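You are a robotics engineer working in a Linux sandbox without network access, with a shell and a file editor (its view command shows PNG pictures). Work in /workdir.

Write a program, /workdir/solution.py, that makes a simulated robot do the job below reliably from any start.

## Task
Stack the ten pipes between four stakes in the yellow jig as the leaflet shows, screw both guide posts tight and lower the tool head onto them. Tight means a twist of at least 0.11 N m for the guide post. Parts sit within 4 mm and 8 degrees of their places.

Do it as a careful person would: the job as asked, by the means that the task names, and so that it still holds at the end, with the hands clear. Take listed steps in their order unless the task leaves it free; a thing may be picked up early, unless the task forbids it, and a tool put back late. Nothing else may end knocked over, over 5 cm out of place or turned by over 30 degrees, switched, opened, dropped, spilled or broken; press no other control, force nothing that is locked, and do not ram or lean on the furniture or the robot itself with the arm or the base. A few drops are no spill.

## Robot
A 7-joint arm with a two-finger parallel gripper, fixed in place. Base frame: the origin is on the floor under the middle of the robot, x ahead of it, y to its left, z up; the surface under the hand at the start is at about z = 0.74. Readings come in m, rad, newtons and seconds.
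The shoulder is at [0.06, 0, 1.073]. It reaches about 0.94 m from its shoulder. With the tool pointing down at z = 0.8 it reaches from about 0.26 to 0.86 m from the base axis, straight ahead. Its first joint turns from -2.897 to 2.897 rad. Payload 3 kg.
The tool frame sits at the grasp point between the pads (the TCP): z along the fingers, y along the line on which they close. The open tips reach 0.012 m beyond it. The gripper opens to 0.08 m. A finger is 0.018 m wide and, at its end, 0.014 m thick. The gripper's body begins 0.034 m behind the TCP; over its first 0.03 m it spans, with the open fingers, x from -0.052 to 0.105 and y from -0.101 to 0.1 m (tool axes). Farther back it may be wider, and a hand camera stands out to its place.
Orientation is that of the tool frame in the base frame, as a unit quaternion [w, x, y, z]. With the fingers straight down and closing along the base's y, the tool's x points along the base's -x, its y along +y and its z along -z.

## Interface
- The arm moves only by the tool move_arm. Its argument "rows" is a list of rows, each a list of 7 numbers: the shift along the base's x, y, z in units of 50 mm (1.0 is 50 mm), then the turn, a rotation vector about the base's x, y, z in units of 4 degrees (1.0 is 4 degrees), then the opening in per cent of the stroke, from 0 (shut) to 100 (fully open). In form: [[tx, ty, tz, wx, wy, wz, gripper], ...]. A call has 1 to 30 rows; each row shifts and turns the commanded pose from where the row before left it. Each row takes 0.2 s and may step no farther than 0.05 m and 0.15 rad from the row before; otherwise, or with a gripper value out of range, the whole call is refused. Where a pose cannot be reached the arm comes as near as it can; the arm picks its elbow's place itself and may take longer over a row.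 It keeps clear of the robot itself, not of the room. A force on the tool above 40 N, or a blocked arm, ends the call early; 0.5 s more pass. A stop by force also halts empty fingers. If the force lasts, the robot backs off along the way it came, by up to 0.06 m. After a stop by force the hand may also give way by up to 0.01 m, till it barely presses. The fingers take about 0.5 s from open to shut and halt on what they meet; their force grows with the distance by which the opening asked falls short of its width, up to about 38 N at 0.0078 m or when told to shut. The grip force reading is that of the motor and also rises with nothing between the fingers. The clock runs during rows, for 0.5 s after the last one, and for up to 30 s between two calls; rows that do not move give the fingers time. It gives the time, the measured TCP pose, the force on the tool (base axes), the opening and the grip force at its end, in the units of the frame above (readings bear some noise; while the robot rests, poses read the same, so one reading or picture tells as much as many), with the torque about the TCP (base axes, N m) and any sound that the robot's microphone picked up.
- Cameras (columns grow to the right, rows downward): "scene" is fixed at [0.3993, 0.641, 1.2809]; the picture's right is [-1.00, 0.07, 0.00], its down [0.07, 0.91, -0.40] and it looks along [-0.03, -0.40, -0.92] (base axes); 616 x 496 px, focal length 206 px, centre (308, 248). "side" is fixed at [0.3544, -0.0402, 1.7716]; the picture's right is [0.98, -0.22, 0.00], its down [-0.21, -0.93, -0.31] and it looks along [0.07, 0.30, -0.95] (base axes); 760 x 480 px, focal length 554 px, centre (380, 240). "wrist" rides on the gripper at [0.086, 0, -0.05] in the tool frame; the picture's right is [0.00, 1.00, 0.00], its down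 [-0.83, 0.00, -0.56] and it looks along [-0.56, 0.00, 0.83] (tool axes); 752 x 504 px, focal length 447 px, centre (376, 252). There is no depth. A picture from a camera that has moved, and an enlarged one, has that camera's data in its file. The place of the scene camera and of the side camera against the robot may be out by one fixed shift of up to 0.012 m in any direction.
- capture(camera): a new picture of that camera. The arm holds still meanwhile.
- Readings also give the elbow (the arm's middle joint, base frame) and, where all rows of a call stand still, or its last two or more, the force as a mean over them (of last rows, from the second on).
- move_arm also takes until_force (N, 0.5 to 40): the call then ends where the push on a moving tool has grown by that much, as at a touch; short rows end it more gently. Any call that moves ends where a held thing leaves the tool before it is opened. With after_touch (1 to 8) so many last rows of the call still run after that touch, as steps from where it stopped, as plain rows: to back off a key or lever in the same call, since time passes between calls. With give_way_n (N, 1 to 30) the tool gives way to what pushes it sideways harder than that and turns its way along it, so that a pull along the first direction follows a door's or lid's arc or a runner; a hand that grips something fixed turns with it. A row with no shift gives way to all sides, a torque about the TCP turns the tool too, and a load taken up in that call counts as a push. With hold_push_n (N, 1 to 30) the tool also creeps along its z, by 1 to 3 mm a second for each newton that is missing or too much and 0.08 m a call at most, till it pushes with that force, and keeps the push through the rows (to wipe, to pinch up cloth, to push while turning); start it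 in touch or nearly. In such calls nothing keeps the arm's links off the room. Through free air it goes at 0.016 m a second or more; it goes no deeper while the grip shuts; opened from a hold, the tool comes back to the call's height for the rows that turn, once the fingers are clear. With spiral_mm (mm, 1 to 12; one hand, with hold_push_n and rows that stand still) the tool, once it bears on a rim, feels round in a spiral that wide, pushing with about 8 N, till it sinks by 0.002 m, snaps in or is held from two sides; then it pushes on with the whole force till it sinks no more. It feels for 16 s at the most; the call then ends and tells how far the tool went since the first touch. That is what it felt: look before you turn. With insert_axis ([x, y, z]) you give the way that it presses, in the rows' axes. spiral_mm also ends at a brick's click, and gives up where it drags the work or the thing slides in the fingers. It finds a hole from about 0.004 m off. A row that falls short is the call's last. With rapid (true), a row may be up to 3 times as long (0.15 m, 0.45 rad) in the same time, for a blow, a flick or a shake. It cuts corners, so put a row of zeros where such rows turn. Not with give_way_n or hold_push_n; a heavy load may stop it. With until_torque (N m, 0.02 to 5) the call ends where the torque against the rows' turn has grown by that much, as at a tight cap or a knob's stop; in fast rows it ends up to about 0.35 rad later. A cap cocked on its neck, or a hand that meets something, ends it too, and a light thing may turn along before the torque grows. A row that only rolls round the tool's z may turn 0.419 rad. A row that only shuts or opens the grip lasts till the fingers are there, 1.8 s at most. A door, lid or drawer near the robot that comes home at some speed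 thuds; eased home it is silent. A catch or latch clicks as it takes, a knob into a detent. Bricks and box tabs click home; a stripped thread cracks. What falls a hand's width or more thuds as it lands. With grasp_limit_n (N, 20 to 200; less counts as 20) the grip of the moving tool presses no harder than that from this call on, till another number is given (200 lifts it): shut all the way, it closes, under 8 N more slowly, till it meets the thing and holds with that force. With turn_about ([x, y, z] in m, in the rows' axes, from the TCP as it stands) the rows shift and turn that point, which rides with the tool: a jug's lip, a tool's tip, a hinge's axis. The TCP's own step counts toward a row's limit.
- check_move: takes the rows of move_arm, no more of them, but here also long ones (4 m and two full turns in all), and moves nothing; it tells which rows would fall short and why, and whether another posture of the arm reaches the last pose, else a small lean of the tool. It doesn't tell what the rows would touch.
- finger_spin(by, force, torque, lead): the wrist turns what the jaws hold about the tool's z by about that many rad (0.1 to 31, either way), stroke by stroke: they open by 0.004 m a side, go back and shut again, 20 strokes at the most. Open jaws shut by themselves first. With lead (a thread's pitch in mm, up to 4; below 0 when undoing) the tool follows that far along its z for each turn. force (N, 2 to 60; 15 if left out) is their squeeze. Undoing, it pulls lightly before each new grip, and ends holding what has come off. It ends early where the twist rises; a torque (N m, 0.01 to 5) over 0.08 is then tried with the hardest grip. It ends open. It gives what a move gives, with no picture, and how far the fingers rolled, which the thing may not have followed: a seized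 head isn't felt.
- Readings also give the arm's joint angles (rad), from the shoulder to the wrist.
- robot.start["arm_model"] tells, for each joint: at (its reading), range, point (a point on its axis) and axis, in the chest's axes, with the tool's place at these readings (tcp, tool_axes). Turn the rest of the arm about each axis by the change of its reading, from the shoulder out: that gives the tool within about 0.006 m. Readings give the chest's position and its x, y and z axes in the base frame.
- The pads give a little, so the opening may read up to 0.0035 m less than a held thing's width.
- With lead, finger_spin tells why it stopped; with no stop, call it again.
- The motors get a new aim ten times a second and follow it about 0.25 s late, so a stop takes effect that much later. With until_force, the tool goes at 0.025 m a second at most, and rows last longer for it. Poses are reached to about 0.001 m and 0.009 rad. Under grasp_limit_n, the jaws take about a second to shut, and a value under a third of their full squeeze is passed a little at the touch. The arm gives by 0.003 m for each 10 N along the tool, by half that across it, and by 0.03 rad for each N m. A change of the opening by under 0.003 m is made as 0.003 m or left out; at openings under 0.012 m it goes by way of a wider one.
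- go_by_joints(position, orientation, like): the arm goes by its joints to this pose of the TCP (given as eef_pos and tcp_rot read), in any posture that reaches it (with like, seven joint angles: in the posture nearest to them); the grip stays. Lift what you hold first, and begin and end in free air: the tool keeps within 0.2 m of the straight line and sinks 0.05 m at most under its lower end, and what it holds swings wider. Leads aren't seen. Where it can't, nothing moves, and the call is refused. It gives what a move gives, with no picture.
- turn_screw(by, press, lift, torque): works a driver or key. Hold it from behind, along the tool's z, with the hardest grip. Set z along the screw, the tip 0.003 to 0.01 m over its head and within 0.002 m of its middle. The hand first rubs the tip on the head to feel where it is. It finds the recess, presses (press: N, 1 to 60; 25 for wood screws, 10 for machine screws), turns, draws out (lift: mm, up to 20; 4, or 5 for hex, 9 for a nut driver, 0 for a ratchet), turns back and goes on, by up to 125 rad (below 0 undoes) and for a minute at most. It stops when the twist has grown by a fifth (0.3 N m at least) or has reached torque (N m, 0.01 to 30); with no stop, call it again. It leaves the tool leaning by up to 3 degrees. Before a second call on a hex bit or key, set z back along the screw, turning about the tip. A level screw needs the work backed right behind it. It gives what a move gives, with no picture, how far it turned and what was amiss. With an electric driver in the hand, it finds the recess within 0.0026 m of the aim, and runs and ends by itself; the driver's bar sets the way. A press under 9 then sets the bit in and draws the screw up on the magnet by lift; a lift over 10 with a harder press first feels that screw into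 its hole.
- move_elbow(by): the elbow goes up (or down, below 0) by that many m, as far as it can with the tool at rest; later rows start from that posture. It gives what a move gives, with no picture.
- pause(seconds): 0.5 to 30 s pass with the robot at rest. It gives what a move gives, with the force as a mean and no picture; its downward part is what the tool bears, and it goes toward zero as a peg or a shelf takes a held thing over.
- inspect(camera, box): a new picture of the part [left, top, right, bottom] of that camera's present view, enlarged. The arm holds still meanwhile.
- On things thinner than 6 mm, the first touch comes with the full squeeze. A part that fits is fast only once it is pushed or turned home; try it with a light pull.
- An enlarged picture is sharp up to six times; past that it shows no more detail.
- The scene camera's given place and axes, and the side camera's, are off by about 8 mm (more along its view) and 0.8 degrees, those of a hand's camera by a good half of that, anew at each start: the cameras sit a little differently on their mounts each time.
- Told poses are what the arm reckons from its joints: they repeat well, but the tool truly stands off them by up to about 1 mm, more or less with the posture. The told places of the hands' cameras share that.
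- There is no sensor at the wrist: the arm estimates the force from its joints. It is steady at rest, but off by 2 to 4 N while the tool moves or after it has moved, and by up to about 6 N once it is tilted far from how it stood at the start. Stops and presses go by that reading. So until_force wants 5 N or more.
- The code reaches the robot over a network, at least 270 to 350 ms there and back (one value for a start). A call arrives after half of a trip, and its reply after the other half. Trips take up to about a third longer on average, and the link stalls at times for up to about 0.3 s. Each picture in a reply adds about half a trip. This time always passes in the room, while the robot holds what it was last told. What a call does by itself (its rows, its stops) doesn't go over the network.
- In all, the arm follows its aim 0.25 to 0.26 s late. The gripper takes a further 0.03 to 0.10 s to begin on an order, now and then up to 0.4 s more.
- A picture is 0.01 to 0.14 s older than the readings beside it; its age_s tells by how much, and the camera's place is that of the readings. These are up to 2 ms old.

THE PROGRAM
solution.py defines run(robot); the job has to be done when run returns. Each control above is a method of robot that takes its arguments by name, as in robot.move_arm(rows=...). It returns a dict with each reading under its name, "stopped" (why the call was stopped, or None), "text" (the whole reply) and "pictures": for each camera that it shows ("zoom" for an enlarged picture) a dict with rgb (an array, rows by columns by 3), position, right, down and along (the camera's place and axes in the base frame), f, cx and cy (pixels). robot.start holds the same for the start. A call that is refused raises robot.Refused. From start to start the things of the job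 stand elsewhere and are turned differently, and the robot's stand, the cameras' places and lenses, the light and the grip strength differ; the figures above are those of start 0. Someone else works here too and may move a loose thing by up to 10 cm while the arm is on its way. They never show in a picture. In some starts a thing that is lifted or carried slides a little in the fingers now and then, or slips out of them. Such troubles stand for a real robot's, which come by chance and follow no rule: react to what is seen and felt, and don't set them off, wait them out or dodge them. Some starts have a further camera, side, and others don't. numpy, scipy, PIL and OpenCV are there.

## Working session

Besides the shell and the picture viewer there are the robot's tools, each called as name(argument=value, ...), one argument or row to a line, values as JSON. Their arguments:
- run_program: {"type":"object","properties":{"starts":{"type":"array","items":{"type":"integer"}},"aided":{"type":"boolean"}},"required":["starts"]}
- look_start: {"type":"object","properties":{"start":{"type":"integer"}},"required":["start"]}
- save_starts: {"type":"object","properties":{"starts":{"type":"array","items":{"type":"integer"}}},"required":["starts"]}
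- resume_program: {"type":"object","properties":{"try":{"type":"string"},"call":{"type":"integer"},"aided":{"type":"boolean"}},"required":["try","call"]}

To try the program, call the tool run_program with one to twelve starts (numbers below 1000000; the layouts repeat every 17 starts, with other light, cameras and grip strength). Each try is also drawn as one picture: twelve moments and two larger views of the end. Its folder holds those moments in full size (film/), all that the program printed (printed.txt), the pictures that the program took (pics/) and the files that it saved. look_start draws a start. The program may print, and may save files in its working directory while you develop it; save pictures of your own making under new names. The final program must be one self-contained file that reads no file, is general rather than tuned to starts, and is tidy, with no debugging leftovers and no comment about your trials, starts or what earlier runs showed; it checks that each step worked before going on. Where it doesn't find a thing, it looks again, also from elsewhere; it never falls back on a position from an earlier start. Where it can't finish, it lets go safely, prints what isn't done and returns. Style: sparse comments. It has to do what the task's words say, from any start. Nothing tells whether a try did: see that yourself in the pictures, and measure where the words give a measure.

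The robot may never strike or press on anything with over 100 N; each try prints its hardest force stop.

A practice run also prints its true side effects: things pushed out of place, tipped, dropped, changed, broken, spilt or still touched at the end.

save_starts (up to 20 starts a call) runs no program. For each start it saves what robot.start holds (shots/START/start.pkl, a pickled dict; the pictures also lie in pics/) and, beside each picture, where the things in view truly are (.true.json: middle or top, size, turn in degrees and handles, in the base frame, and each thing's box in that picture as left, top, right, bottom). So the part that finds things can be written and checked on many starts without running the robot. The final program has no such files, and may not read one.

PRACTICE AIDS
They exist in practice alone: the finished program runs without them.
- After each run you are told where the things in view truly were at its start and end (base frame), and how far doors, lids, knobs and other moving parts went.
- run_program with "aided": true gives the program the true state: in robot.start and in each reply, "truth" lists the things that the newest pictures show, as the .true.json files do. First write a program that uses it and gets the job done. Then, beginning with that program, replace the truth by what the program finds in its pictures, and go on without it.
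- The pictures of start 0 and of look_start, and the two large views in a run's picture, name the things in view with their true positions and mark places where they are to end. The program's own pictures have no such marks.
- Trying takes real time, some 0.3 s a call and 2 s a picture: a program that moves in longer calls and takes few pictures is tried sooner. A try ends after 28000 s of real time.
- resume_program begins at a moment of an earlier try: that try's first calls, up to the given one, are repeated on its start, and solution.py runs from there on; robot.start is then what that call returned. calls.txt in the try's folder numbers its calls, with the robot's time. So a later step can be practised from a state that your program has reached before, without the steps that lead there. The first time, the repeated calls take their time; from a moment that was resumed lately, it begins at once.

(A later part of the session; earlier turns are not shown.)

run_program(
  starts=[3011,3014,17001,17002,17003,17004,17005,17006],
  aided=true,
)

```text
start 3011: the program ran to its end; ended at 1225 s after 459 calls; force stops 0; side effects: none; picture: runs/045_start3011/film.png
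truly, at the start (base frame, m): short pipe middle [0.133, 0.485, 0.771], turned 45.0 degrees; short pipe middle [0.504, 0.114, 0.771], turned 45.0 degrees; short pipe middle [0.176, 0.532, 0.771], turned 45.0 degrees; short pipe middle [0.545, 0.163, 0.771], turned 45.0 degrees; short pipe middle [0.218, 0.581, 0.771], turned 45.0 degrees; short pipe middle [0.591, 0.208, 0.771], turned 45.0 degrees; short pipe middle [0.266, 0.624, 0.771], turned 45.0 degrees; short pipe middle [0.634, 0.256, 0.771], turned 45.0 degrees; short pipe middle [0.309, 0.671, 0.771], turned 45.0 degrees; short pipe middle [0.686, 0.294, 0.771], turned 45.0 degrees; blue stake middle [0.065, 0.617, 0.783], turned -45.0 degrees; blue stake middle [0.104, 0.656, 0.783], turned -45.0 degrees; blue stake middle [0.143, 0.695, 0.783], turned -45.0 degrees; blue stake middle [0.182, 0.734, 0.783], turned -45.0 degrees; red tool head middle [0.276, 0.296, 0.783], turned -50.0 degrees; guide post middle [0.658, 0.078, 0.854], turned -45.0 degrees
truly, at the end (base frame, m): short pipe middle [0.448, 0.352, 0.79], turned -45.0 degrees; short pipe middle [0.42, 0.379, 0.79], turned -45.0 degrees; short pipe middle [0.392, 0.406, 0.79], turned -45.0 degrees; short pipe middle [0.365, 0.433, 0.79], turned -45.0 degrees; short pipe middle [0.434, 0.365, 0.818], turned -45.0 degrees; short pipe middle [0.407, 0.393, 0.818], turned -45.0 degrees; short pipe middle [0.38, 0.421, 0.818], turned -45.0 degrees; short pipe middle [0.42, 0.378, 0.845], turned -45.0 degrees; short pipe middle [0.393, 0.407, 0.845], turned -45.0 degrees; short pipe middle [0.407, 0.392, 0.872], turned -45.0 degrees; blue stake middle [0.497, 0.365, 0.789], turned -44.0 degrees; blue stake middle [0.38, 0.483, 0.789], turned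 -30.0 degrees; blue stake middle [0.433, 0.302, 0.789], turned -45.0 degrees; blue stake middle [0.316, 0.419, 0.789], turned -62.0 degrees; red tool head middle [0.407, 0.392, 0.94], turned -45.0 degrees; guide post middle [0.319, 0.48, 0.862], turned 15.0 degrees
['DROP pipe 0.07', 'push True False 0.0', 'NUDGE', 'DROP pipe 0.83', 'push True False 0.0', 'LOST guide post at [126.   0. 289.]', 'Done: the stack is built, the posts are tight, the', '10 pipe 1.3 4 stake 0.9 1 head 0.7 1 post 0.5'] [1.8 1.9 1.3]

start 3014: the program ran to its end; ended at 1114 s after 411 calls; force stops 0; side effects: none; picture: runs/045_start3014/film.png
truly, at the start (base frame, m): short pipe middle [0.239, 0.52, 0.771], turned 45.0 degrees; short pipe middle [0.61, 0.15, 0.771], turned 45.0 degrees; short pipe middle [0.282, 0.568, 0.771], turned 45.0 degrees; short pipe middle [0.651, 0.199, 0.771], turned 45.0 degrees; short pipe middle [0.324, 0.616, 0.771], turned 45.0 degrees; short pipe middle [0.697, 0.243, 0.771], turned 45.0 degrees; short pipe middle [0.372, 0.659, 0.771], turned 45.0 degrees; short pipe middle [0.74, 0.291, 0.771], turned 45.0 degrees; short pipe middle [0.415, 0.707, 0.771], turned 45.0 degrees; short pipe middle [0.792, 0.329, 0.771], turned 45.0 degrees; blue stake middle [0.172, 0.652, 0.783], turned -45.0 degrees; blue stake middle [0.211, 0.691, 0.783], turned -45.0 degrees; blue stake middle [0.249, 0.73, 0.783], turned -45.0 degrees; blue stake middle [0.288, 0.769, 0.783], turned -45.0 degrees; red tool head middle [0.412, 0.288, 0.783], turned -23.0 degrees; guide post middle [0.764, 0.113, 0.854], turned -45.0 degrees
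truly, at the end (base frame, m): short pipe middle [0.526, 0.414, 0.79], turned -45.0 degrees; short pipe middle [0.553, 0.386, 0.79], turned 135.0 degrees; short pipe middle [0.471, 0.468, 0.79], turned -45.0 degrees; short pipe middle [0.499, 0.441, 0.79], turned -45.0 degrees; short pipe middle [0.513, 0.427, 0.818], turned -45.0 degrees; short pipe middle [0.54, 0.4, 0.818], turned -45.0 degrees; short pipe middle [0.527, 0.414, 0.845], turned -45.0 degrees; short pipe middle [0.485, 0.455, 0.818], turned -45.0 degrees; short pipe middle [0.513, 0.428, 0.873], turned 135.0 degrees; short pipe middle [0.499, 0.441, 0.845], turned -45.0 degrees; blue stake middle [0.603, 0.401, 0.789], turned -68.0 degrees; blue stake middle [0.486, 0.518, 0.789], turned -42.0 degrees; blue stake middle [0.539, 0.337, 0.789], turned -59.0 degrees; blue stake middle [0.423, 0.455, 0.789], turned -45.0 degrees; red tool head middle [0.512, 0.428, 0.94], turned -45.0 degrees; guide post middle [0.425, 0.515, 0.862], turned 0.0 degrees
['DROP pipe 0.78', 'push True False 0.0', 'DROP pipe 0.68', 'Done: the stack is built, the posts are tight, the', '10 pipe 1.2 4 stake 0.9 1 head 1.0 1 post 0.5'] [1.5 1.  0.8]

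start 17001: the program ran to its end; ended at 849 s after 356 calls; force stops 0; side effects: none; picture: runs/045_start17001/film.png
truly, at the start (base frame, m): short pipe middle [0.274, 0.485, 0.771], turned 45.0 degrees; short pipe middle [0.645, 0.114, 0.771], turned 45.0 degrees; short pipe middle [0.318, 0.532, 0.771], turned 45.0 degrees; short pipe middle [0.686, 0.163, 0.771], turned 45.0 degrees; short pipe middle [0.36, 0.581, 0.771], turned 45.0 degrees; short pipe middle [0.732, 0.208, 0.771], turned 45.0 degrees; short pipe middle [0.407, 0.624, 0.771], turned 45.0 degrees; short pipe middle [0.775, 0.256, 0.771], turned 45.0 degrees; short pipe middle [0.45, 0.671, 0.771], turned 45.0 degrees; short pipe middle [0.827, 0.294, 0.771], turned 45.0 degrees; blue stake middle [0.207, 0.617, 0.783], turned -45.0 degrees; blue stake middle [0.246, 0.656, 0.783], turned -45.0 degrees; blue stake middle [0.285, 0.695, 0.783], turned -45.0 degrees; blue stake middle [0.324, 0.734, 0.783], turned -45.0 degrees; red tool head middle [0.455, 0.294, 0.783], turned -49.0 degrees; guide post middle [0.799, 0.078, 0.854], turned -45.0 degrees
truly, at the end (base frame, m): short pipe middle [0.588, 0.35, 0.79], turned -45.0 degrees; short pipe middle [0.56, 0.377, 0.79], turned -45.0 degrees; short pipe middle [0.535, 0.406, 0.791], turned -45.0 degrees; short pipe middle [0.549, 0.393, 0.818], turned 135.0 degrees; short pipe middle [0.507, 0.434, 0.791], turned -45.0 degrees; short pipe middle [0.575, 0.364, 0.818], turned -45.0 degrees; short pipe middle [0.52, 0.419, 0.818], turned -45.0 degrees; short pipe middle [0.745, 0.381, 0.757], turned 177.0 degrees; short pipe middle [0.562, 0.379, 0.845], turned -45.0 degrees; short pipe middle [0.707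, 0.397, 0.763], turned -164.0 degrees; blue stake middle [0.639, 0.366, 0.789], turned -60.0 degrees; blue stake middle [0.521, 0.483, 0.789], turned -45.0 degrees; blue stake middle [0.575, 0.302, 0.789], turned -75.0 degrees; blue stake middle [0.458, 0.419, 0.789], turned -30.0 degrees; red tool head middle [0.455, 0.294, 0.783], turned -49.0 degrees; guide post middle [0.799, 0.078, 0.854], turned -45.0 degrees
['DROP pipe 0.70', 'push True False 0.0', 'DROP pipe 0.56', 'NUDGE', 'NUDGE', 'DROP pipe 0.55', 'Stopping: no pipe can be brought to its place.', 'Not done: place pipe (2), place tool head (1), pla', '10 pipe 162.1 4 stake 0.8 1 head 207.4 1 post 279.8'] [1.6 0.8 0.6]

start 17002: the program ran to its end; ended at 3157 s after 1115 calls; force stops 1, the hardest at 40 N; side effects: cut pipe on the floor; picture: runs/045_start17002/film.png
truly, at the start (base frame, m): short pipe middle [0.133, 0.485, 0.771], turned 45.0 degrees; short pipe middle [0.504, 0.114, 0.771], turned 45.0 degrees; short pipe middle [0.176, 0.532, 0.771], turned 45.0 degrees; short pipe middle [0.545, 0.163, 0.771], turned 45.0 degrees; short pipe middle [0.218, 0.581, 0.771], turned 45.0 degrees; short pipe middle [0.591, 0.208, 0.771], turned 45.0 degrees; short pipe middle [0.266, 0.624, 0.771], turned 45.0 degrees; short pipe middle [0.634, 0.256, 0.771], turned 45.0 degrees; short pipe middle [0.309, 0.671, 0.771], turned 45.0 degrees; short pipe middle [0.686, 0.294, 0.771], turned 45.0 degrees; blue stake middle [0.065, 0.617, 0.783], turned -45.0 degrees; blue stake middle [0.104, 0.656, 0.783], turned -45.0 degrees; blue stake middle [0.143, 0.695, 0.783], turned -45.0 degrees; blue stake middle [0.182, 0.734, 0.783], turned -45.0 degrees; red tool head middle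 [0.276, 0.296, 0.783], turned -50.0 degrees; guide post middle [0.658, 0.078, 0.854], turned -45.0 degrees
truly, at the end (base frame, m): short pipe middle [0.448, 0.352, 0.79], turned -45.0 degrees; short pipe middle [0.42, 0.379, 0.79], turned -45.0 degrees; short pipe middle [0.393, 0.406, 0.79], turned -45.0 degrees; short pipe middle [0.621, 0.066, 0.017], turned 166.0 degrees; short pipe middle [0.366, 0.434, 0.79], turned -45.0 degrees; short pipe middle [0.434, 0.365, 0.818], turned -45.0 degrees; short pipe middle [0.407, 0.392, 0.818], turned -45.0 degrees; short pipe middle [0.38, 0.421, 0.818], turned -45.0 degrees; short pipe middle [0.421, 0.38, 0.845], turned -45.0 degrees; short pipe middle [0.393, 0.406, 0.845], turned -45.0 degrees; blue stake middle [0.497, 0.365, 0.789], turned -44.0 degrees; blue stake middle [0.38, 0.483, 0.789], turned -27.0 degrees; blue stake middle [0.434, 0.302, 0.789], turned -41.0 degrees; blue stake middle [0.316, 0.419, 0.789], turned -61.0 degrees; red tool head middle [0.057, 0.699, 0.783], turned 45.0 degrees; guide post middle [0.658, 0.078, 0.854], turned -45.0 degrees
['DROP pipe 0.85', 'DROP pipe 0.56', ': stopped in row 14: the force on the tool passed ', ": a pipe isn't where it should be.", ": a pipe isn't where it should be.", ": a pipe isn't where it should be.", 'push True False 0.0', ": a pipe isn't where it should be.", ": a pipe isn't where it should be.", 'DROP pipe 0.64', 'Stopping: no pipe can be brought to its place.', 'Not done: place pipe (1), place tool head (1), pla', '10 pipe 842.0 4 stake 0.9 1 head 490.9 1 post 279.8'] [2.1 1.1 1.4]

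start 17003: the program ran to its end; ended at 1089 s after 425 calls; force stops 0; side effects: none; picture: runs/045_start17003/film.png
truly, at the start (base frame, m): short pipe middle [0.274, 0.485, 0.771], turned 45.0 degrees; short pipe middle [0.645, 0.114, 0.771], turned 45.0 degrees; short pipe middle [0.318, 0.532, 0.771], turned 45.0 degrees; short pipe middle [0.686, 0.163, 0.771], turned 45.0 degrees; short pipe middle [0.36, 0.581, 0.771], turned 45.0 degrees; short pipe middle [0.732, 0.208, 0.771], turned 45.0 degrees; short pipe middle [0.407, 0.624, 0.771], turned 45.0 degrees; short pipe middle [0.775, 0.256, 0.771], turned 45.0 degrees; short pipe middle [0.45, 0.671, 0.771], turned 45.0 degrees; short pipe middle [0.827, 0.294, 0.771], turned 45.0 degrees; blue stake middle [0.207, 0.617, 0.783], turned -45.0 degrees; blue stake middle [0.246, 0.656, 0.783], turned -45.0 degrees; blue stake middle [0.285, 0.695, 0.783], turned -45.0 degrees; blue stake middle [0.324, 0.734, 0.783], turned -45.0 degrees; red tool head middle [0.447, 0.276, 0.783], turned -40.0 degrees; guide post middle [0.799, 0.078, 0.854], turned -45.0 degrees
truly, at the end (base frame, m): short pipe middle [0.562, 0.379, 0.791], turned -45.0 degrees; short pipe middle [0.589, 0.351, 0.791], turned -45.0 degrees; short pipe middle [0.507, 0.433, 0.791], turned -45.0 degrees; short pipe middle [0.534, 0.406, 0.79], turned -45.0 degrees; short pipe middle [0.548, 0.392, 0.873], turned -45.0 degrees; short pipe middle [0.575, 0.364, 0.818], turned -45.0 degrees; short pipe middle [0.52, 0.419, 0.818], turned -45.0 degrees; short pipe middle [0.548, 0.392, 0.818], turned -45.0 degrees; short pipe middle [0.534, 0.406, 0.845], turned -45.0 degrees; short pipe middle [0.561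, 0.378, 0.845], turned -45.0 degrees; blue stake middle [0.639, 0.366, 0.789], turned -75.0 degrees; blue stake middle [0.521, 0.483, 0.789], turned -45.0 degrees; blue stake middle [0.575, 0.302, 0.789], turned -60.0 degrees; blue stake middle [0.458, 0.419, 0.789], turned -42.0 degrees; red tool head middle [0.547, 0.393, 0.94], turned -45.0 degrees; guide post middle [0.46, 0.48, 0.862], turned 0.0 degrees
['DROP pipe 0.60', 'DROP pipe 0.59', 'DROP pipe 0.86', 'push True False 0.0', 'Done: the stack is built, the posts are tight, the', '10 pipe 1.4 4 stake 0.8 1 head 1.0 1 post 0.5'] [1.5 1.  0.6]

start 17004: the program ran to its end; ended at 1138 s after 450 calls; force stops 0; side effects: none; picture: runs/045_start17004/film.png
truly, at the start (base frame, m): short pipe middle [0.239, 0.45, 0.771], turned 45.0 degrees; short pipe middle [0.61, 0.079, 0.771], turned 45.0 degrees; short pipe middle [0.282, 0.497, 0.771], turned 45.0 degrees; short pipe middle [0.651, 0.128, 0.771], turned 45.0 degrees; short pipe middle [0.324, 0.546, 0.771], turned 45.0 degrees; short pipe middle [0.697, 0.173, 0.771], turned 45.0 degrees; short pipe middle [0.372, 0.588, 0.771], turned 45.0 degrees; short pipe middle [0.74, 0.22, 0.771], turned 45.0 degrees; short pipe middle [0.415, 0.636, 0.771], turned 45.0 degrees; short pipe middle [0.792, 0.259, 0.771], turned 45.0 degrees; blue stake middle [0.171, 0.582, 0.783], turned -45.0 degrees; blue stake middle [0.21, 0.62, 0.783], turned -45.0 degrees; blue stake middle [0.249, 0.659, 0.783], turned -45.0 degrees; blue stake middle [0.288, 0.698, 0.783], turned -45.0 degrees; red tool head middle [0.386, 0.279, 0.783], turned -45.0 degrees; guide post middle [0.764, 0.042, 0.854], turned -45.0 degrees
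truly, at the end (base frame, m): short pipe middle [0.554, 0.316, 0.79], turned -45.0 degrees; short pipe middle [0.525, 0.342, 0.79], turned -45.0 degrees; short pipe middle [0.5, 0.372, 0.79], turned -45.0 degrees; short pipe middle [0.47, 0.397, 0.79], turned -45.0 degrees; short pipe middle [0.54, 0.33, 0.818], turned -45.0 degrees; short pipe middle [0.512, 0.356, 0.818], turned -45.0 degrees; short pipe middle [0.485, 0.384, 0.818], turned -45.0 degrees; short pipe middle [0.526, 0.343, 0.845], turned -45.0 degrees; short pipe middle [0.499, 0.37, 0.845], turned -45.0 degrees; short pipe middle [0.513, 0.357, 0.873], turned -45.0 degrees; blue stake middle [0.603, 0.33, 0.789], turned -60.0 degrees; blue stake middle [0.486, 0.448, 0.789], turned -44.0 degrees; blue stake middle [0.54, 0.267, 0.789], turned -61.0 degrees; blue stake middle [0.422, 0.384, 0.789], turned -77.0 degrees; red tool head middle [0.513, 0.357, 0.94], turned -45.0 degrees; guide post middle [0.425, 0.445, 0.862], turned 9.0 degrees
['DROP pipe 0.75', 'DROP pipe 0.73', 'DROP pipe 0.75', 'Done: the stack is built, the posts are tight, the', '10 pipe 2.1 4 stake 0.9 1 head 0.3 1 post 0.7'] [1.6 0.8 0.9]

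start 17005: the program ran to its end; ended at 1104 s after 433 calls; force stops 0; side effects: none; picture: runs/045_start17005/film.png
truly, at the start (base frame, m): short pipe middle [0.239, 0.52, 0.771], turned 45.0 degrees; short pipe middle [0.61, 0.15, 0.771], turned 45.0 degrees; short pipe middle [0.282, 0.568, 0.771], turned 45.0 degrees; short pipe middle [0.651, 0.199, 0.771], turned 45.0 degrees; short pipe middle [0.324, 0.616, 0.771], turned 45.0 degrees; short pipe middle [0.697, 0.243, 0.771], turned 45.0 degrees; short pipe middle [0.372, 0.659, 0.771], turned 45.0 degrees; short pipe middle [0.74, 0.291, 0.771], turned 45.0 degrees; short pipe middle [0.415, 0.707, 0.771], turned 45.0 degrees; short pipe middle [0.792, 0.33, 0.771], turned 45.0 degrees; blue stake middle [0.171, 0.652, 0.783], turned -45.0 degrees; blue stake middle [0.21, 0.691, 0.783], turned -45.0 degrees; blue stake middle [0.249, 0.73, 0.783], turned -45.0 degrees; blue stake middle [0.288, 0.769, 0.783], turned -45.0 degrees; red tool head middle [0.412, 0.288, 0.783], turned -23.0 degrees; guide post middle [0.764, 0.113, 0.854], turned -45.0 degrees
truly, at the end (base frame, m): short pipe middle [0.553, 0.386, 0.79], turned -45.0 degrees; short pipe middle [0.526, 0.414, 0.79], turned -45.0 degrees; short pipe middle [0.499, 0.441, 0.79], turned -45.0 degrees; short pipe middle [0.472, 0.47, 0.79], turned -45.0 degrees; short pipe middle [0.54, 0.4, 0.818], turned -45.0 degrees; short pipe middle [0.512, 0.427, 0.818], turned -45.0 degrees; short pipe middle [0.485, 0.455, 0.818], turned -45.0 degrees; short pipe middle [0.526, 0.413, 0.845], turned -45.0 degrees; short pipe middle [0.499, 0.441, 0.845], turned -45.0 degrees; short pipe middle [0.513, 0.427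, 0.873], turned -45.0 degrees; blue stake middle [0.603, 0.401, 0.789], turned -60.0 degrees; blue stake middle [0.486, 0.518, 0.789], turned -44.0 degrees; blue stake middle [0.54, 0.337, 0.789], turned -60.0 degrees; blue stake middle [0.422, 0.455, 0.789], turned -45.0 degrees; red tool head middle [0.512, 0.427, 0.939], turned -45.0 degrees; guide post middle [0.425, 0.515, 0.862], turned 0.0 degrees
['DROP pipe 0.88', 'push True False 0.0', 'DROP pipe 0.79', 'push True False 0.0', 'DROP pipe 0.64', 'Done: the stack is built, the posts are tight, the', '10 pipe 1.3 4 stake 0.7 1 head 1.5 1 post 0.5'] [1.5 0.9 0.5]

start 17006: the program ran to its end; ended at 1193 s after 474 calls; force stops 0; side effects: none; picture: runs/045_start17006/film.png
truly, at the start (base frame, m): short pipe middle [0.204, 0.485, 0.771], turned 45.0 degrees; short pipe middle [0.574, 0.114, 0.771], turned 45.0 degrees; short pipe middle [0.247, 0.532, 0.771], turned 45.0 degrees; short pipe middle [0.616, 0.163, 0.771], turned 45.0 degrees; short pipe middle [0.289, 0.581, 0.771], turned 45.0 degrees; short pipe middle [0.662, 0.208, 0.771], turned 45.0 degrees; short pipe middle [0.337, 0.624, 0.771], turned 45.0 degrees; short pipe middle [0.705, 0.256, 0.771], turned 45.0 degrees; short pipe middle [0.379, 0.671, 0.771], turned 45.0 degrees; short pipe middle [0.757, 0.294, 0.771], turned 45.0 degrees; blue stake middle [0.136, 0.617, 0.783], turned -45.0 degrees; blue stake middle [0.175, 0.656, 0.783], turned -45.0 degrees; blue stake middle [0.214, 0.695, 0.783], turned -45.0 degrees; blue stake middle [0.253, 0.734, 0.783], turned -45.0 degrees; red tool head middle [0.395, 0.301, 0.783], turned -48.0 degrees; guide post middle [0.728, 0.078, 0.854], turned -45.0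 degrees
truly, at the end (base frame, m): short pipe middle [0.518, 0.351, 0.79], turned -45.0 degrees; short pipe middle [0.49, 0.378, 0.79], turned -45.0 degrees; short pipe middle [0.464, 0.407, 0.79], turned -45.0 degrees; short pipe middle [0.436, 0.434, 0.79], turned -45.0 degrees; short pipe middle [0.505, 0.365, 0.818], turned -45.0 degrees; short pipe middle [0.477, 0.392, 0.818], turned 135.0 degrees; short pipe middle [0.45, 0.42, 0.818], turned -45.0 degrees; short pipe middle [0.464, 0.406, 0.845], turned 135.0 degrees; short pipe middle [0.477, 0.392, 0.872], turned -45.0 degrees; short pipe middle [0.491, 0.378, 0.845], turned -45.0 degrees; blue stake middle [0.568, 0.365, 0.789], turned -60.0 degrees; blue stake middle [0.45, 0.483, 0.789], turned -44.0 degrees; blue stake middle [0.504, 0.302, 0.789], turned -75.0 degrees; blue stake middle [0.387, 0.42, 0.789], turned -74.0 degrees; red tool head middle [0.477, 0.392, 0.94], turned -45.0 degrees; guide post middle [0.39, 0.48, 0.862], turned 15.0 degrees
['DROP pipe 0.72', 'push True False 0.0', 'DROP pipe 0.55', 'DROP pipe 0.85', 'Done: the stack is built, the posts are tight, the', '10 pipe 1.2 4 stake 0.9 1 head 0.7 1 post 0.8'] [1.5 0.8 1. ]
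```

```bash
cd /workdir && ls && wc -l src/*.py && ls runs | tail -20
```

```text
build.py
cal.pkl
cal003.npy
colstat.py
data.py
dev.py
dimfit.py
drops.py
dump.py
ed.py
exp2.py
exp3.py
exp_full.py
exp_tip.py
exp_tq.py
holders.py
lib0.py
lib1.py
m1.py
m2.py
m3.py
m4.py
meas.py
mock.py
offs.py
par.sh
pics
rep.py
runs
sheet.py
shots
show.py
solution.py
src
start0
t1.py
t2.py
t3.py
t_all.py
t_bias.py
t_cal.py
t_case.py
t_case2.py
t_chain.py
t_col.py
t_confirm.py
t_cover.py
t_dims.py
t_ends.py
t_fits.py
t_hand.py
t_head.py
t_held.py
t_inhand.py
t_leaf.py
t_leaf2.py
t_leaf3.py
t_lost.py
t_map.py
t_mask.py
t_mouth.py
t_one.py
t_p.py
t_piv.py
t_plan.py
t_push.py
t_push2.py
t_search.py
t_seats.py
t_st.py
t_tint.py
t_top.py
t_true.py
t_wall.py
t_wb.py
t_width.py
tail.py
v
  192 src/a_geom.py
  134 src/b_kit.py
  328 src/c_vision.py
  161 src/d_arm.py
  307 src/e_plan.py
  496 src/f_job.py
 1618 total
044_start20001
044_start20005
044_start20010
044_start3011
044_start3012
044_start3013
044_start3014
044_start3015
044_start3016
044_start3017
044_start3018
044_start3019
045_start17001
045_start17002
045_start17003
045_start17004
045_start17005
045_start17006
045_start3011
045_start3014
```

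```bash
cd /workdir && cat src/f_job.py
```

```text
# ---------------------------------------------------------------- the job

TALLEST = TABLE + 0.235
TIGHT_ENOUGH, TIGHTER = 0.135, (0.17, 0.21)
THREAD = 18


class Job:
    def __init__(self, robot):
        self.arm, self.bench = Arm(robot), None
        self.tight, self.sighted, self.misses = set(), set(), []
        self.pushes, self.searches, self.nudges = Counter(), Counter(), {kind: [] for kind in KINDS}
        self.load = self.hold = self.in_hand = None

    # ------------------------------------------------------------ getting about

    def travel(self, goal, floor=TABLE + 0.09):
        """Goes up, across at the lowest clear height, and down to the goal."""
        # An upper arm that has rolled this far would soon run the shoulder into its stop.
        if abs(self.arm.reading["joint angles"][2]) > 1:
            self.arm.follow(way(self.arm.aim, goal, TALLEST + 0.25)[0])
            self.arm.unwind()
        start, things = self.arm.aim, self.bench.things(self.load) if self.bench else []
        points = hand_points(round(max(self.arm.opening, self.arm.reading["width"]), 3))[0]
        if self.load:
            skin = placed(self.in_hand, self.load.kind.skin)
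            points = np.r_[points, skin, skin - self.load.kind.sag * start[2, :3]]
        lowest = max(start[2, 3], goal[2, 3])
        for height in steps(lowest, max(lowest, 1.25), 0.015):
            legs = way(start, goal, height)
            swept = placed(np.r_[legs[0][-1:], legs[1]], points)
            if swept[..., 2].min() > floor and gaps(swept, things, cap=0.02).min() > 0.013:
                break
        self.arm.follow(np.concatenate(legs))

    def view_of(self, target, yaw, slant, distance):
        """Looks at a point from about that side and slant, with the hand above all that can stand on the bench."""
        turn, lean, far = grid(yaw * np.array([1, 0.75, 0.5]), slant + steps(-8, 32, 8), (0, 0.04, 0.08)).T
        bearing = np.arctan2(target[1], target[0] - SHOULDER[0])
        tools = pose(target, np.outer(bearing + turn * DEG, Z)) @ DOWN @ pose(turn=np.outer(26 - lean, DEG * Y))
        tools = tools @ pose(np.outer(distance + far, (np.sin(26 * DEG), 0, -np.cos(26 * DEG))) - (0.086, 0, -0.05))
        costs = strain(tools) + abs(turn - yaw) / 30 + abs(lean - slant) / 12 + 15 * far
        points, things = hand_points(0.08)[0], self.bench.things() if self.bench else []
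        for k in np.argsort(costs)[:np.isfinite(costs).sum()]:
            hand = placed(tools[k], points)
            if hand[:, 2].min() > TALLEST and gaps(hand, things).min() > 0.02:
                self.travel(tools[k], TALLEST)
                self.arm.unwind()
                return [self.arm.look()]
        return []

    def views_around(self, target, distance):
        yaws = (-75, 0, 75) if polar(self.arm.aim)[5] + MIDDLE_YAW < 0 else (75, 0, -75)
        return [view for yaw in yaws for view in self.view_of(target, yaw, 24, distance)]

    def views_over(self, points):
        return [view for x, y, _ in points for view in self.views_around(np.array([x, y, TABLE + 0.06]), 0.44)]

    # ------------------------------------------------------------ finding things

    def set_up(self):
        """Finds the jig, learns the hand camera's errors from it, and finds the parts."""
        guess = find_jig([View(picture, Camera()) for picture in self.arm.robot.start["pictures"].values()])
        bearings = np.array([45, 20, 70, -10, -45]) * DEG
        sweep = [SHOULDER * X + (0.55 * np.cos(a), 0.55 * np.sin(a), TABLE) for a in bearings]
        for target in ([] if guess is None else [origin(guess)]) + sweep:
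            if self.calibrate(target):
                break
        else:
            raise Trouble("the yellow jig wasn't found")
        views = self.jig_views + self.views_over([self.bench.point(x, 0) for x in (0.31, -0.31)])
        self.bench.note_leaflet(find_leaflet(views, self.bench.frame))
        self.survey([], views)
        self.bench.note_holders()

    def calibrate(self, target):
        camera = self.arm.camera = Camera()
        views = self.view_of(target, 0, 16, 0.46)
        guess = find_jig(views)
        if guess is None or not views[0].shows(views[0].pixels(origin(guess)), 30):
            return False
        camera.light = balance(views[0], guess)
        views = self.views_around(origin(guess), 0.35) + self.view_of(origin(guess), -30, 42, 0.4)
        jig = Thing(JIG, guess)
        for reaches in ((24, 16, 10, 6), (4, 3, 2, 2, 2)):
            score = align(views, jig, np.array([0.02, 0.02, 0.0003, 0, 0, 0.1]), jig.pose, (), reaches, calibrate=True)
        if score > 0.4:
            self.bench, self.jig_views = Bench(jig), views
        return score > 0.4

    def survey(self, targets, views=()):
        """Looks from all sides at these points, and then elsewhere until every part is accounted for."""
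        bench, views = self.bench, [*views, *self.views_over(targets)]
        self.take_stock(views)
        for y in (-0.05, 0.1, -0.2):
            elsewhere = [bench.point(x, y) for x in (0, 0.3, -0.3, 0.5, -0.5)]
            for target in sorted(elsewhere, key=lambda point: np.linalg.norm(point - origin(self.arm.aim))):
                if not any(bench.missing(kind) for kind in KINDS):
                    return
                views = views[-3:] + self.views_over([target])
                self.take_stock(views)
        if not bench.parts:
            raise Trouble("no parts were found")

    def take_stock(self, views):
        """Forgets the parts that aren't where they were, and searches the pictures for all that are missing."""
        bench = self.bench
        for part in list(bench.parts):
            seeing = [view for view in views if view.shows(view.pixels(origin(part.pose)), 30)]
            if len(seeing) > 1 and not (part in bench.seated() and bench.covering(part, bench.parts)):
                seen = Thing(part.shape, part.pose, part.kind)
                score = align(seeing, seen, spread(0.002, 1), seen.pose, bench.things(part))
                if score < part.kind.sure * (0.4 if part in bench.seated() else 0.85):
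                    bench.parts.remove(part)
                elif part not in bench.seated():
                    part.pose = grounded(seen, bench.fixtures).pose
        for kind in KINDS:
            if bench.missing(kind):
                bench.parts += search(views, kind, bench.missing(kind), bench.frame, bench.things())
        bench.match()

    def confirm(self, part, sigma):
        """Refines a part's pose by one picture from where the hand is; it has to be there."""
        score = align([self.arm.look()], part, sigma, pose(origin(part.pose)), self.bench.things(part))
        if score < part.kind.likely:
            raise self.doubt(part, f"a {part.kind.name} isn't where it should be")

    def doubt(self, part, why):
        """Forgets where the part is, so that it is looked for afresh."""
        self.bench.parts.remove(part)
        return Upset(why)

    # ------------------------------------------------------------ handling

    def plan(self, part, goals, by_way_of=(), movable=()):
        """The first hop that takes the part toward one of the goals, or None; movable parts may be in its way."""
        bench, arm, source = self.bench, self.arm, self.bench.source(part)
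        if source is None or not goals or (bench.covering(part, bench.loose()) and not movable):
            return None
        stops = [bench.stop(part, source, False, movable), *(bench.stop(part, spot) for spot in by_way_of),
                 *(bench.stop(part, spot, True, movable) for spot in goals)]
        for tool in self.misses:
            stops[0].avoid(tool, 4)
        for _ in range(40):
            hop = cheapest(stops, len(goals))
            if hop is None:
                break
            stop, g = hop
            (start, take), (goal, leave) = stops[0].best(g), stop.best(g)
            there = [*self.waypoints(arm.aim, backed(take, HOVER)), take]
            if not arm.reaches(there):
                stops[0].avoid(take)
            elif not arm.reaches([*there, *self.waypoints(take, leave), backed(leave, HOVER)]):
                stop.avoid(leave)
            else:
                return Hold(part.kind.grasps[g], source, start, stop.spot, goal)
        return None

    @staticmethod
    def waypoints(start, goal):
        up, across, down = way(start, goal, max(start[2, 3], goal[2, 3], TABLE + 0.16) + 0.03)
        return [up[-1], *(some[-1] for some in np.array_split(across, min(4, len(across)))), down[-1]]

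    def approach(self, part, grasp):
        """Brings the open fingers round the part."""
        arm = self.arm
        arm.opening = grasp.opening
        self.travel(backed(part.pose @ grasp.pose, HOVER))
        self.confirm(part, spread(np.array([0.002, 0.002, 0.0005]), np.array([0.2, 0.2, 1])))
        tool = part.pose @ grasp.pose
        arm.move(backed(tool, HOVER - 0.015))
        if arm.feel(tool) > 0.003:
            self.misses.append(tool)
            raise self.doubt(part, "something is in the hand's way")
        if arm.reading["stopped"]:
            arm.move(backed(arm.pose, 0.0012))

    def pick(self, part, hold):
        arm, grasp = self.arm, hold.grasp
        part.pose = hold.start
        self.approach(part, grasp)
        width = arm.grip(0)
        if not -0.005 < width - grasp.width < 0.003:
            arm.grip(grasp.opening)
            self.misses.append(arm.pose)
            raise self.doubt(part, f"the {part.kind.name} isn't between the fingers")
        # The pads centre and square the part; it can only be off along them.
        off = np.linalg.inv(arm.pose) @ part.pose @ grasp.pose
        self.in_hand = pose(origin(off) * (1, 0, 1), turn_between(np.eye(4), off) * Y) @ np.linalg.inv(grasp.pose)
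        self.load, self.hold = part, hold
        taken = shifted(arm.aim, hold.source.pull)
        if hold.source.pull.any():
            arm.run(arm.line(taken, 0.02), until_force=15)
        arm.move(shifted(taken, (hold.source.depth + 0.015) * Z), 0.015)
        if abs(arm.reading["width"] - width) > 0.002:
            arm.feel(taken)
            self.load = None
            raise self.doubt(part, f"the {part.kind.name} slid in the fingers")

    def aim_at(self, spot, goal):
        """The tool pose that puts the held part at the goal, from a picture of the part and of the jig."""
        arm, part, jig = self.arm, self.load, Thing(JIG, self.bench.jig.pose)
        view, part.pose = arm.look(), arm.pose @ self.in_hand
        find_in_hand(view, part, arm.pose, arm.reading["width"])
        self.in_hand = np.linalg.inv(arm.pose) @ part.pose
        if spot in self.bench.seats and part.kind in (STAKE, POST):
            align([view], jig, np.array([0.001, 0.001, 0.0002, 0, 0, 0.001]), jig.pose, self.bench.parts)
        return jig.pose @ np.linalg.inv(self.bench.jig.pose) @ goal @ np.linalg.inv(self.in_hand)

    def lower(self, spot, goal):
        """Brings the held part down to the goal; returns whether it got there."""
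        arm = self.arm
        self.travel(shifted(goal @ np.linalg.inv(self.in_hand), spot.hover * Z))
        for radius in (4, 8) if spot.depth else (0,):
            tool = self.aim_at(spot, goal)
            arm.move(shifted(tool, (spot.depth + 0.012) * Z))
            arm.feel(shifted(tool, -(0.008 if spot.depth else 0.005 * spot.touch) * Z), 0.003)
            if spot.depth and arm.pose[2, 3] - tool[2, 3] > 0.0022:
                arm.wiggle_down(radius)
            high = arm.pose[2, 3] - tool[2, 3]
            if (-0.0055 < high < spot.depth / 2) if spot.depth else high < 0.006:
                return True
            arm.move(shifted(arm.pose, (tool[2, 3] + spot.hover - arm.pose[2, 3]) * Z))
        return False

    def let_go(self, opening):
        self.load = None
        self.arm.grip(opening)
        self.arm.move(backed(self.arm.aim, 0.03), 0.008)
        self.arm.move(backed(self.arm.aim, HOVER - 0.03))

    def carry(self, part, hold):
        spot = hold.spot
        self.pick(part, hold)
        if not self.lower(spot, hold.goal):
            self.misses.append(hold.start @ hold.grasp.pose)
            raise Upset(f"the {part.kind.name} doesn't go into its place")
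        self.let_go(hold.grasp.width + 0.0047 if spot.snug else hold.grasp.opening)
        part.pose = spot.rest
        if spot.depth:
            self.confirm(part, spread(np.array([0.001, 0.001, 0.004]), 0.3))
        elif spot.snug:
            self.sighted.discard(part)
        else:
            self.survey([origin(spot.pose)])
        self.bench.match()

    def bring(self, part, goals, by_way_of=()):
        """Moves the part one hop toward one of the goals; returns whether there is a way."""
        hold = self.plan(part, goals, by_way_of)
        if hold:
            self.carry(part, hold)
        return bool(hold)

    def set_aside(self, part):
        k = part.kind.long_axis
        return self.bring(part, [spot for spot in self.bench.rests(part, part.kind.lying[:1])
                                 if np.linalg.norm(origin(spot.pose) - origin(part.pose)) > 0.03
                                 or abs(axis(spot.pose, k) @ axis(part.pose, k)) < 0.98])

    def make_room(self, part, seat):
        """Clears away one of the loose parts that keep the hand from taking this one to the seat."""
        bench = self.bench
        movable = [other for other in bench.loose() if other is not part]
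        hold = self.plan(part, [seat], bench.rests(part, part.kind.lying), movable)
        blockers = bench.covering(part, movable)
        for spot, at in ((hold.source, hold.start), (hold.spot, hold.goal)) if hold else ():
            blockers += spot.blockers(hold.grasp, at @ hold.grasp.pose, movable)
        return any((other.kind is seat.kind and self.bring(other, [seat])) or self.set_aside(other)
                   for other in blockers)

    def clear_around(self, part):
        """Takes one of the loose parts that lie near this one farther away."""
        def near(kind, T):
            return part.distance(placed(T, kind.skin), 0.1).min() < 0.07

        return any(self.bring(other, [spot for spot in self.bench.rests(other, other.kind.lying[:1])
                                      if not near(other.kind, spot.pose)])
                   for other in self.bench.loose() if other is not part and near(other.kind, other.pose))

    def push(self, start, end, force):
        """A stroke of the shut fingertips; returns whether it came to its end."""
        arm = self.arm
        arm.opening = 0
        self.travel(backed(start, 0.06))
        if arm.feel(start) > 0.003:
            raise Upset("something is in the hand's way")
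        through = arm.run(arm.line(end, 0.004), until_force=force)
        arm.move(shifted(arm.aim, 0.004 * unit(origin(start) - origin(end))))
        arm.move(backed(arm.aim, 0.06))
        return through

    def nudge(self, part):
        """Pushes a lying part that the fingers can't get round to where there is more room."""
        tried = self.nudges[part.kind]
        if part.kind.round and abs(part.pose[2, 2]) < 0.6 and len(tried) < 6:
            for start, end in self.bench.strokes(part):
                fresh = all(np.linalg.norm(origin(start) - earlier) > apart for earlier, apart in tried)
                if fresh and self.arm.reaches([*self.waypoints(self.arm.aim, backed(start, 0.06)), start, end]):
                    tried.append((origin(start), 0.003))
                    if not self.push(start, end, 10):
                        tried[-1] = origin(start), 0.03
                    self.bench.parts.remove(part)
                    self.survey([origin(end)])
                    return True
        return False

    def fill(self, seat):
        """Takes one step toward filling the seat; returns whether any was possible."""
        bench = self.bench
        strays = [part for part in bench.loose() if bench.in_the_way(part)]
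        if any(part.kind is not seat.kind and self.set_aside(part) for part in strays):
            return True
        parts, away = [part for part in bench.loose() if part.kind is seat.kind], axis(bench.frame, 1)
        parts.sort(key=lambda part: (part not in strays, part in bench.laid_out, origin(part.pose) @ away))
        return any(self.bring(part, [seat]) or self.bring(part, [seat], bench.rests(part, part.kind.lying))
                   or self.make_room(part, seat) or self.nudge(part) for part in parts[:4])

    def sight_along(self, seat):
        """Checks from above its end that a pipe lies in its seat, and measures how far along."""
        pipe, along = seat.part, seat.overhang()
        self.travel(shifted(seat.hand_above(-0.1 * Z + 0.03 * X), along))
        view, pipe.pose = self.arm.look(), shifted(seat.rest, along)
        clear = find_mouth(view, pipe, 0.02, 0.003, 0) > 0.5
        score = align([view], pipe, spread(np.array([0.001, 0.002, 0.0002]), 0.5), pipe.pose, self.bench.things(pipe))
        if not clear or score < 0.3 * PIPE.sure:
            raise self.doubt(pipe, "a pipe isn't in its seat")
        self.sighted.add(pipe)

    def sight_stack(self):
        """Sees from in front which seats hold a pipe and how far along, taking most of them to lie true."""
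        bench = self.bench
        bench.match()
        stacked = sum(part.kind is PIPE for part in bench.seated())
        for view in self.view_of(bench.point(0, -0.07, 0.09), 0, 42, 0.33) if stacked > 2 else ():
            seen = {seat: Thing(PIPE.shape, seat.rest, PIPE) for seat in bench.seats if seat.kind is PIPE}
            moves = {seat: origin(pipe.pose) - origin(seat.rest) for seat, pipe in seen.items()
                     if find_mouth(view, pipe, 0.025, 0.001, 0) > (0.25 if seat.part else 0.7)}
            for seat in moves if len(moves) > 2 else ():
                if not seat.part:
                    seat.part = seen[seat]
                    bench.parts = [part for part in bench.parts if part.distance(origin(seat.rest)) > 0] + [seat.part]
                seat.part.pose = shifted(seen[seat].pose, -np.median(list(moves.values()), 0))

    def square_up(self, seat, covered):
        """Pushes a pipe that sticks out of the stack home with the shut fingertips; returns whether it could."""
        for start, home in self.bench.end_pushes(seat):
            hand = placed(np.array([backed(start, 0.04), start, home]), hand_points(0)[0])
            blockers = [part for part in self.bench.loose() if gaps(hand, [part]).min() < 0.003]
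            if blockers:
                return any(self.set_aside(part) for part in blockers)
            if self.arm.reaches([*self.waypoints(self.arm.aim, backed(start, 0.06)), start, home]):
                self.push(start, home, 20)
                seat.part.pose = seat.rest
                self.sighted.discard(seat.part)
                if covered:
                    self.sight_stack()
                return True
        return False

    def tighten(self, seat):
        arm, post = self.arm, seat.part
        stop = self.bench.stop(post, Spot(POST, pose(origin(post.pose))), arriving=False)
        stop.settle(0)
        post.pose = stop.best(0)[0]
        self.approach(post, POST.grasps[0])
        rolled = 0.0
        for _ in range(4):
            tight, turn = arm.twist(30, TIGHT_ENOUGH)
            rolled += turn
            if tight:
                break
        # A weak grip slips before the higher twists, and then has given all it can.
        for torque in TIGHTER:
            if not arm.twist(1, torque)[0]:
                break
        self.let_go(POST.grasps[0].opening)
        post.pose = seat.rest
        self.confirm(post, spread(np.array([0.001, 0.001, 0.004]), 0.3))
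        if not tight or (rolled < 0.8 * THREAD and post.pose[2, 3] > seat.rest[2, 3]):
            raise Upset("a guide post isn't screwed home")
        self.tight.add(seat)

    def free_hand(self):
        """Puts back what the hand still holds, and draws it away."""
        arm = self.arm
        if self.load and arm.reading["width"] > self.hold.grasp.width / 2:
            back = False
            with suppress(Upset):
                arm.move(shifted(arm.aim, 0.02 * Z))
                back = self.lower(self.hold.source, self.hold.start)
            if not back and arm.reading["width"] > self.hold.grasp.width / 2:
                with suppress(Upset):
                    arm.feel(shifted(arm.aim, (TABLE + 0.02 - arm.aim[2, 3]) * Z))
        if self.load:
            self.bench.parts.remove(self.load)
        self.load = None
        arm.grip(max(arm.opening, arm.reading["width"] + 0.008))
        arm.run(arm.line(backed(arm.aim, 0.05), 0.015), until_force=15)

    def look_afresh(self, seat):
        """Frees, or else searches anew for, the parts of which none could be brought to the seat."""
        bench = self.bench
        parts = [part for part in bench.loose() if part.kind is seat.kind]
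        if any(self.clear_around(part) for part in parts):
            return
        self.searches[seat] += 1
        if self.searches[seat] > 2:
            raise Trouble(f"no {seat.kind.name} can be brought to its place")
        bench.parts = [part for part in bench.parts if part not in parts]
        self.survey([origin(part.pose) for part in parts[:2]] or [origin(seat.pose)])

    def step(self):
        """Does the next thing that is left to do; returns whether there was any."""
        bench = self.bench
        bench.match()
        self.tight = {seat for seat in self.tight if seat.part}
        for seat in bench.seats:
            if seat.kind is PIPE and seat.part:
                covered = bench.covering(seat.part, bench.parts)
                if not covered and seat.part not in self.sighted:
                    self.sight_along(seat)
                    return True
                if seat.error() > (0.0032 if covered else 0.0022) and self.pushes[seat] < 4:
                    self.pushes[seat] += 1
                    if self.square_up(seat, covered):
                        return True
            if seat.part and (seat.kind is not POST or seat in self.tight):
                continue
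            if seat.part:
                self.tighten(seat)
            elif not self.fill(seat):
                # A stake that can't be had yet may come free as the pipes go; it still fits in afterwards.
                if seat.kind is STAKE and not all(s.part for s in bench.seats if s.kind is PIPE):
                    continue
                self.look_afresh(seat)
            return True
        return False

    def inspect(self, target):
        """Looks over the stack and the bench about the target, trusting nothing that was seen before."""
        self.sighted.clear()
        self.sight_stack()
        self.survey([target])

    def work(self):
        """Takes step after step, looking the bench over after each upset and once more at the end."""
        upsets, ready, pending, inspected = 0, False, False, False
        for _ in range(120):
            try:
                if not ready:
                    self.set_up()
                elif pending:
                    self.free_hand()
                    self.inspect(origin(self.arm.pose))
                ready, pending = True, False
                if self.step():
                    inspected = False
                elif inspected:
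                    return
                else:
                    self.inspect(self.bench.point(0, 0))
                    inspected = True
            except Upset as error:
                print(f"Looking again: {error}.")
                upsets, pending = upsets + 1, True
                if upsets > 15:
                    break
        raise Trouble("too many steps went wrong")

    def withdraw(self):
        for _ in range(3):
            with suppress(Upset):
                if self.load or self.arm.pose[2, 3] < TALLEST:
                    self.free_hand()
                self.travel(cartesian(np.array([[0.4, polar(self.arm.aim)[1], TALLEST + 0.17, 0, 0, 0]]))[0])
                return
        print("The hand may not be clear of the work.")

    def left_to_do(self):
        filled = [seat for seat in self.bench.seats if seat.part] if self.bench else []
        left = {f"place {kind.name}": kind.count - sum(seat.kind is kind for seat in filled) for kind in KINDS}
        left["push pipe home"] = sum(seat.kind is PIPE and seat.error() > 0.004 for seat in filled)
        left["tighten guide post"] = POST.count - len(self.tight)
        return [f"{task} ({count})" for task, count in left.items() if count]


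def run(robot):
    job = Job(robot)
    try:
        job.work()
    except Exception as error:
        print(f"Stopping: {error}.")
    job.withdraw()
    left = job.left_to_do()
    print("Not done: " + ", ".join(left) if left else "Done: the stack is built, the posts are tight, the head is on.")
```

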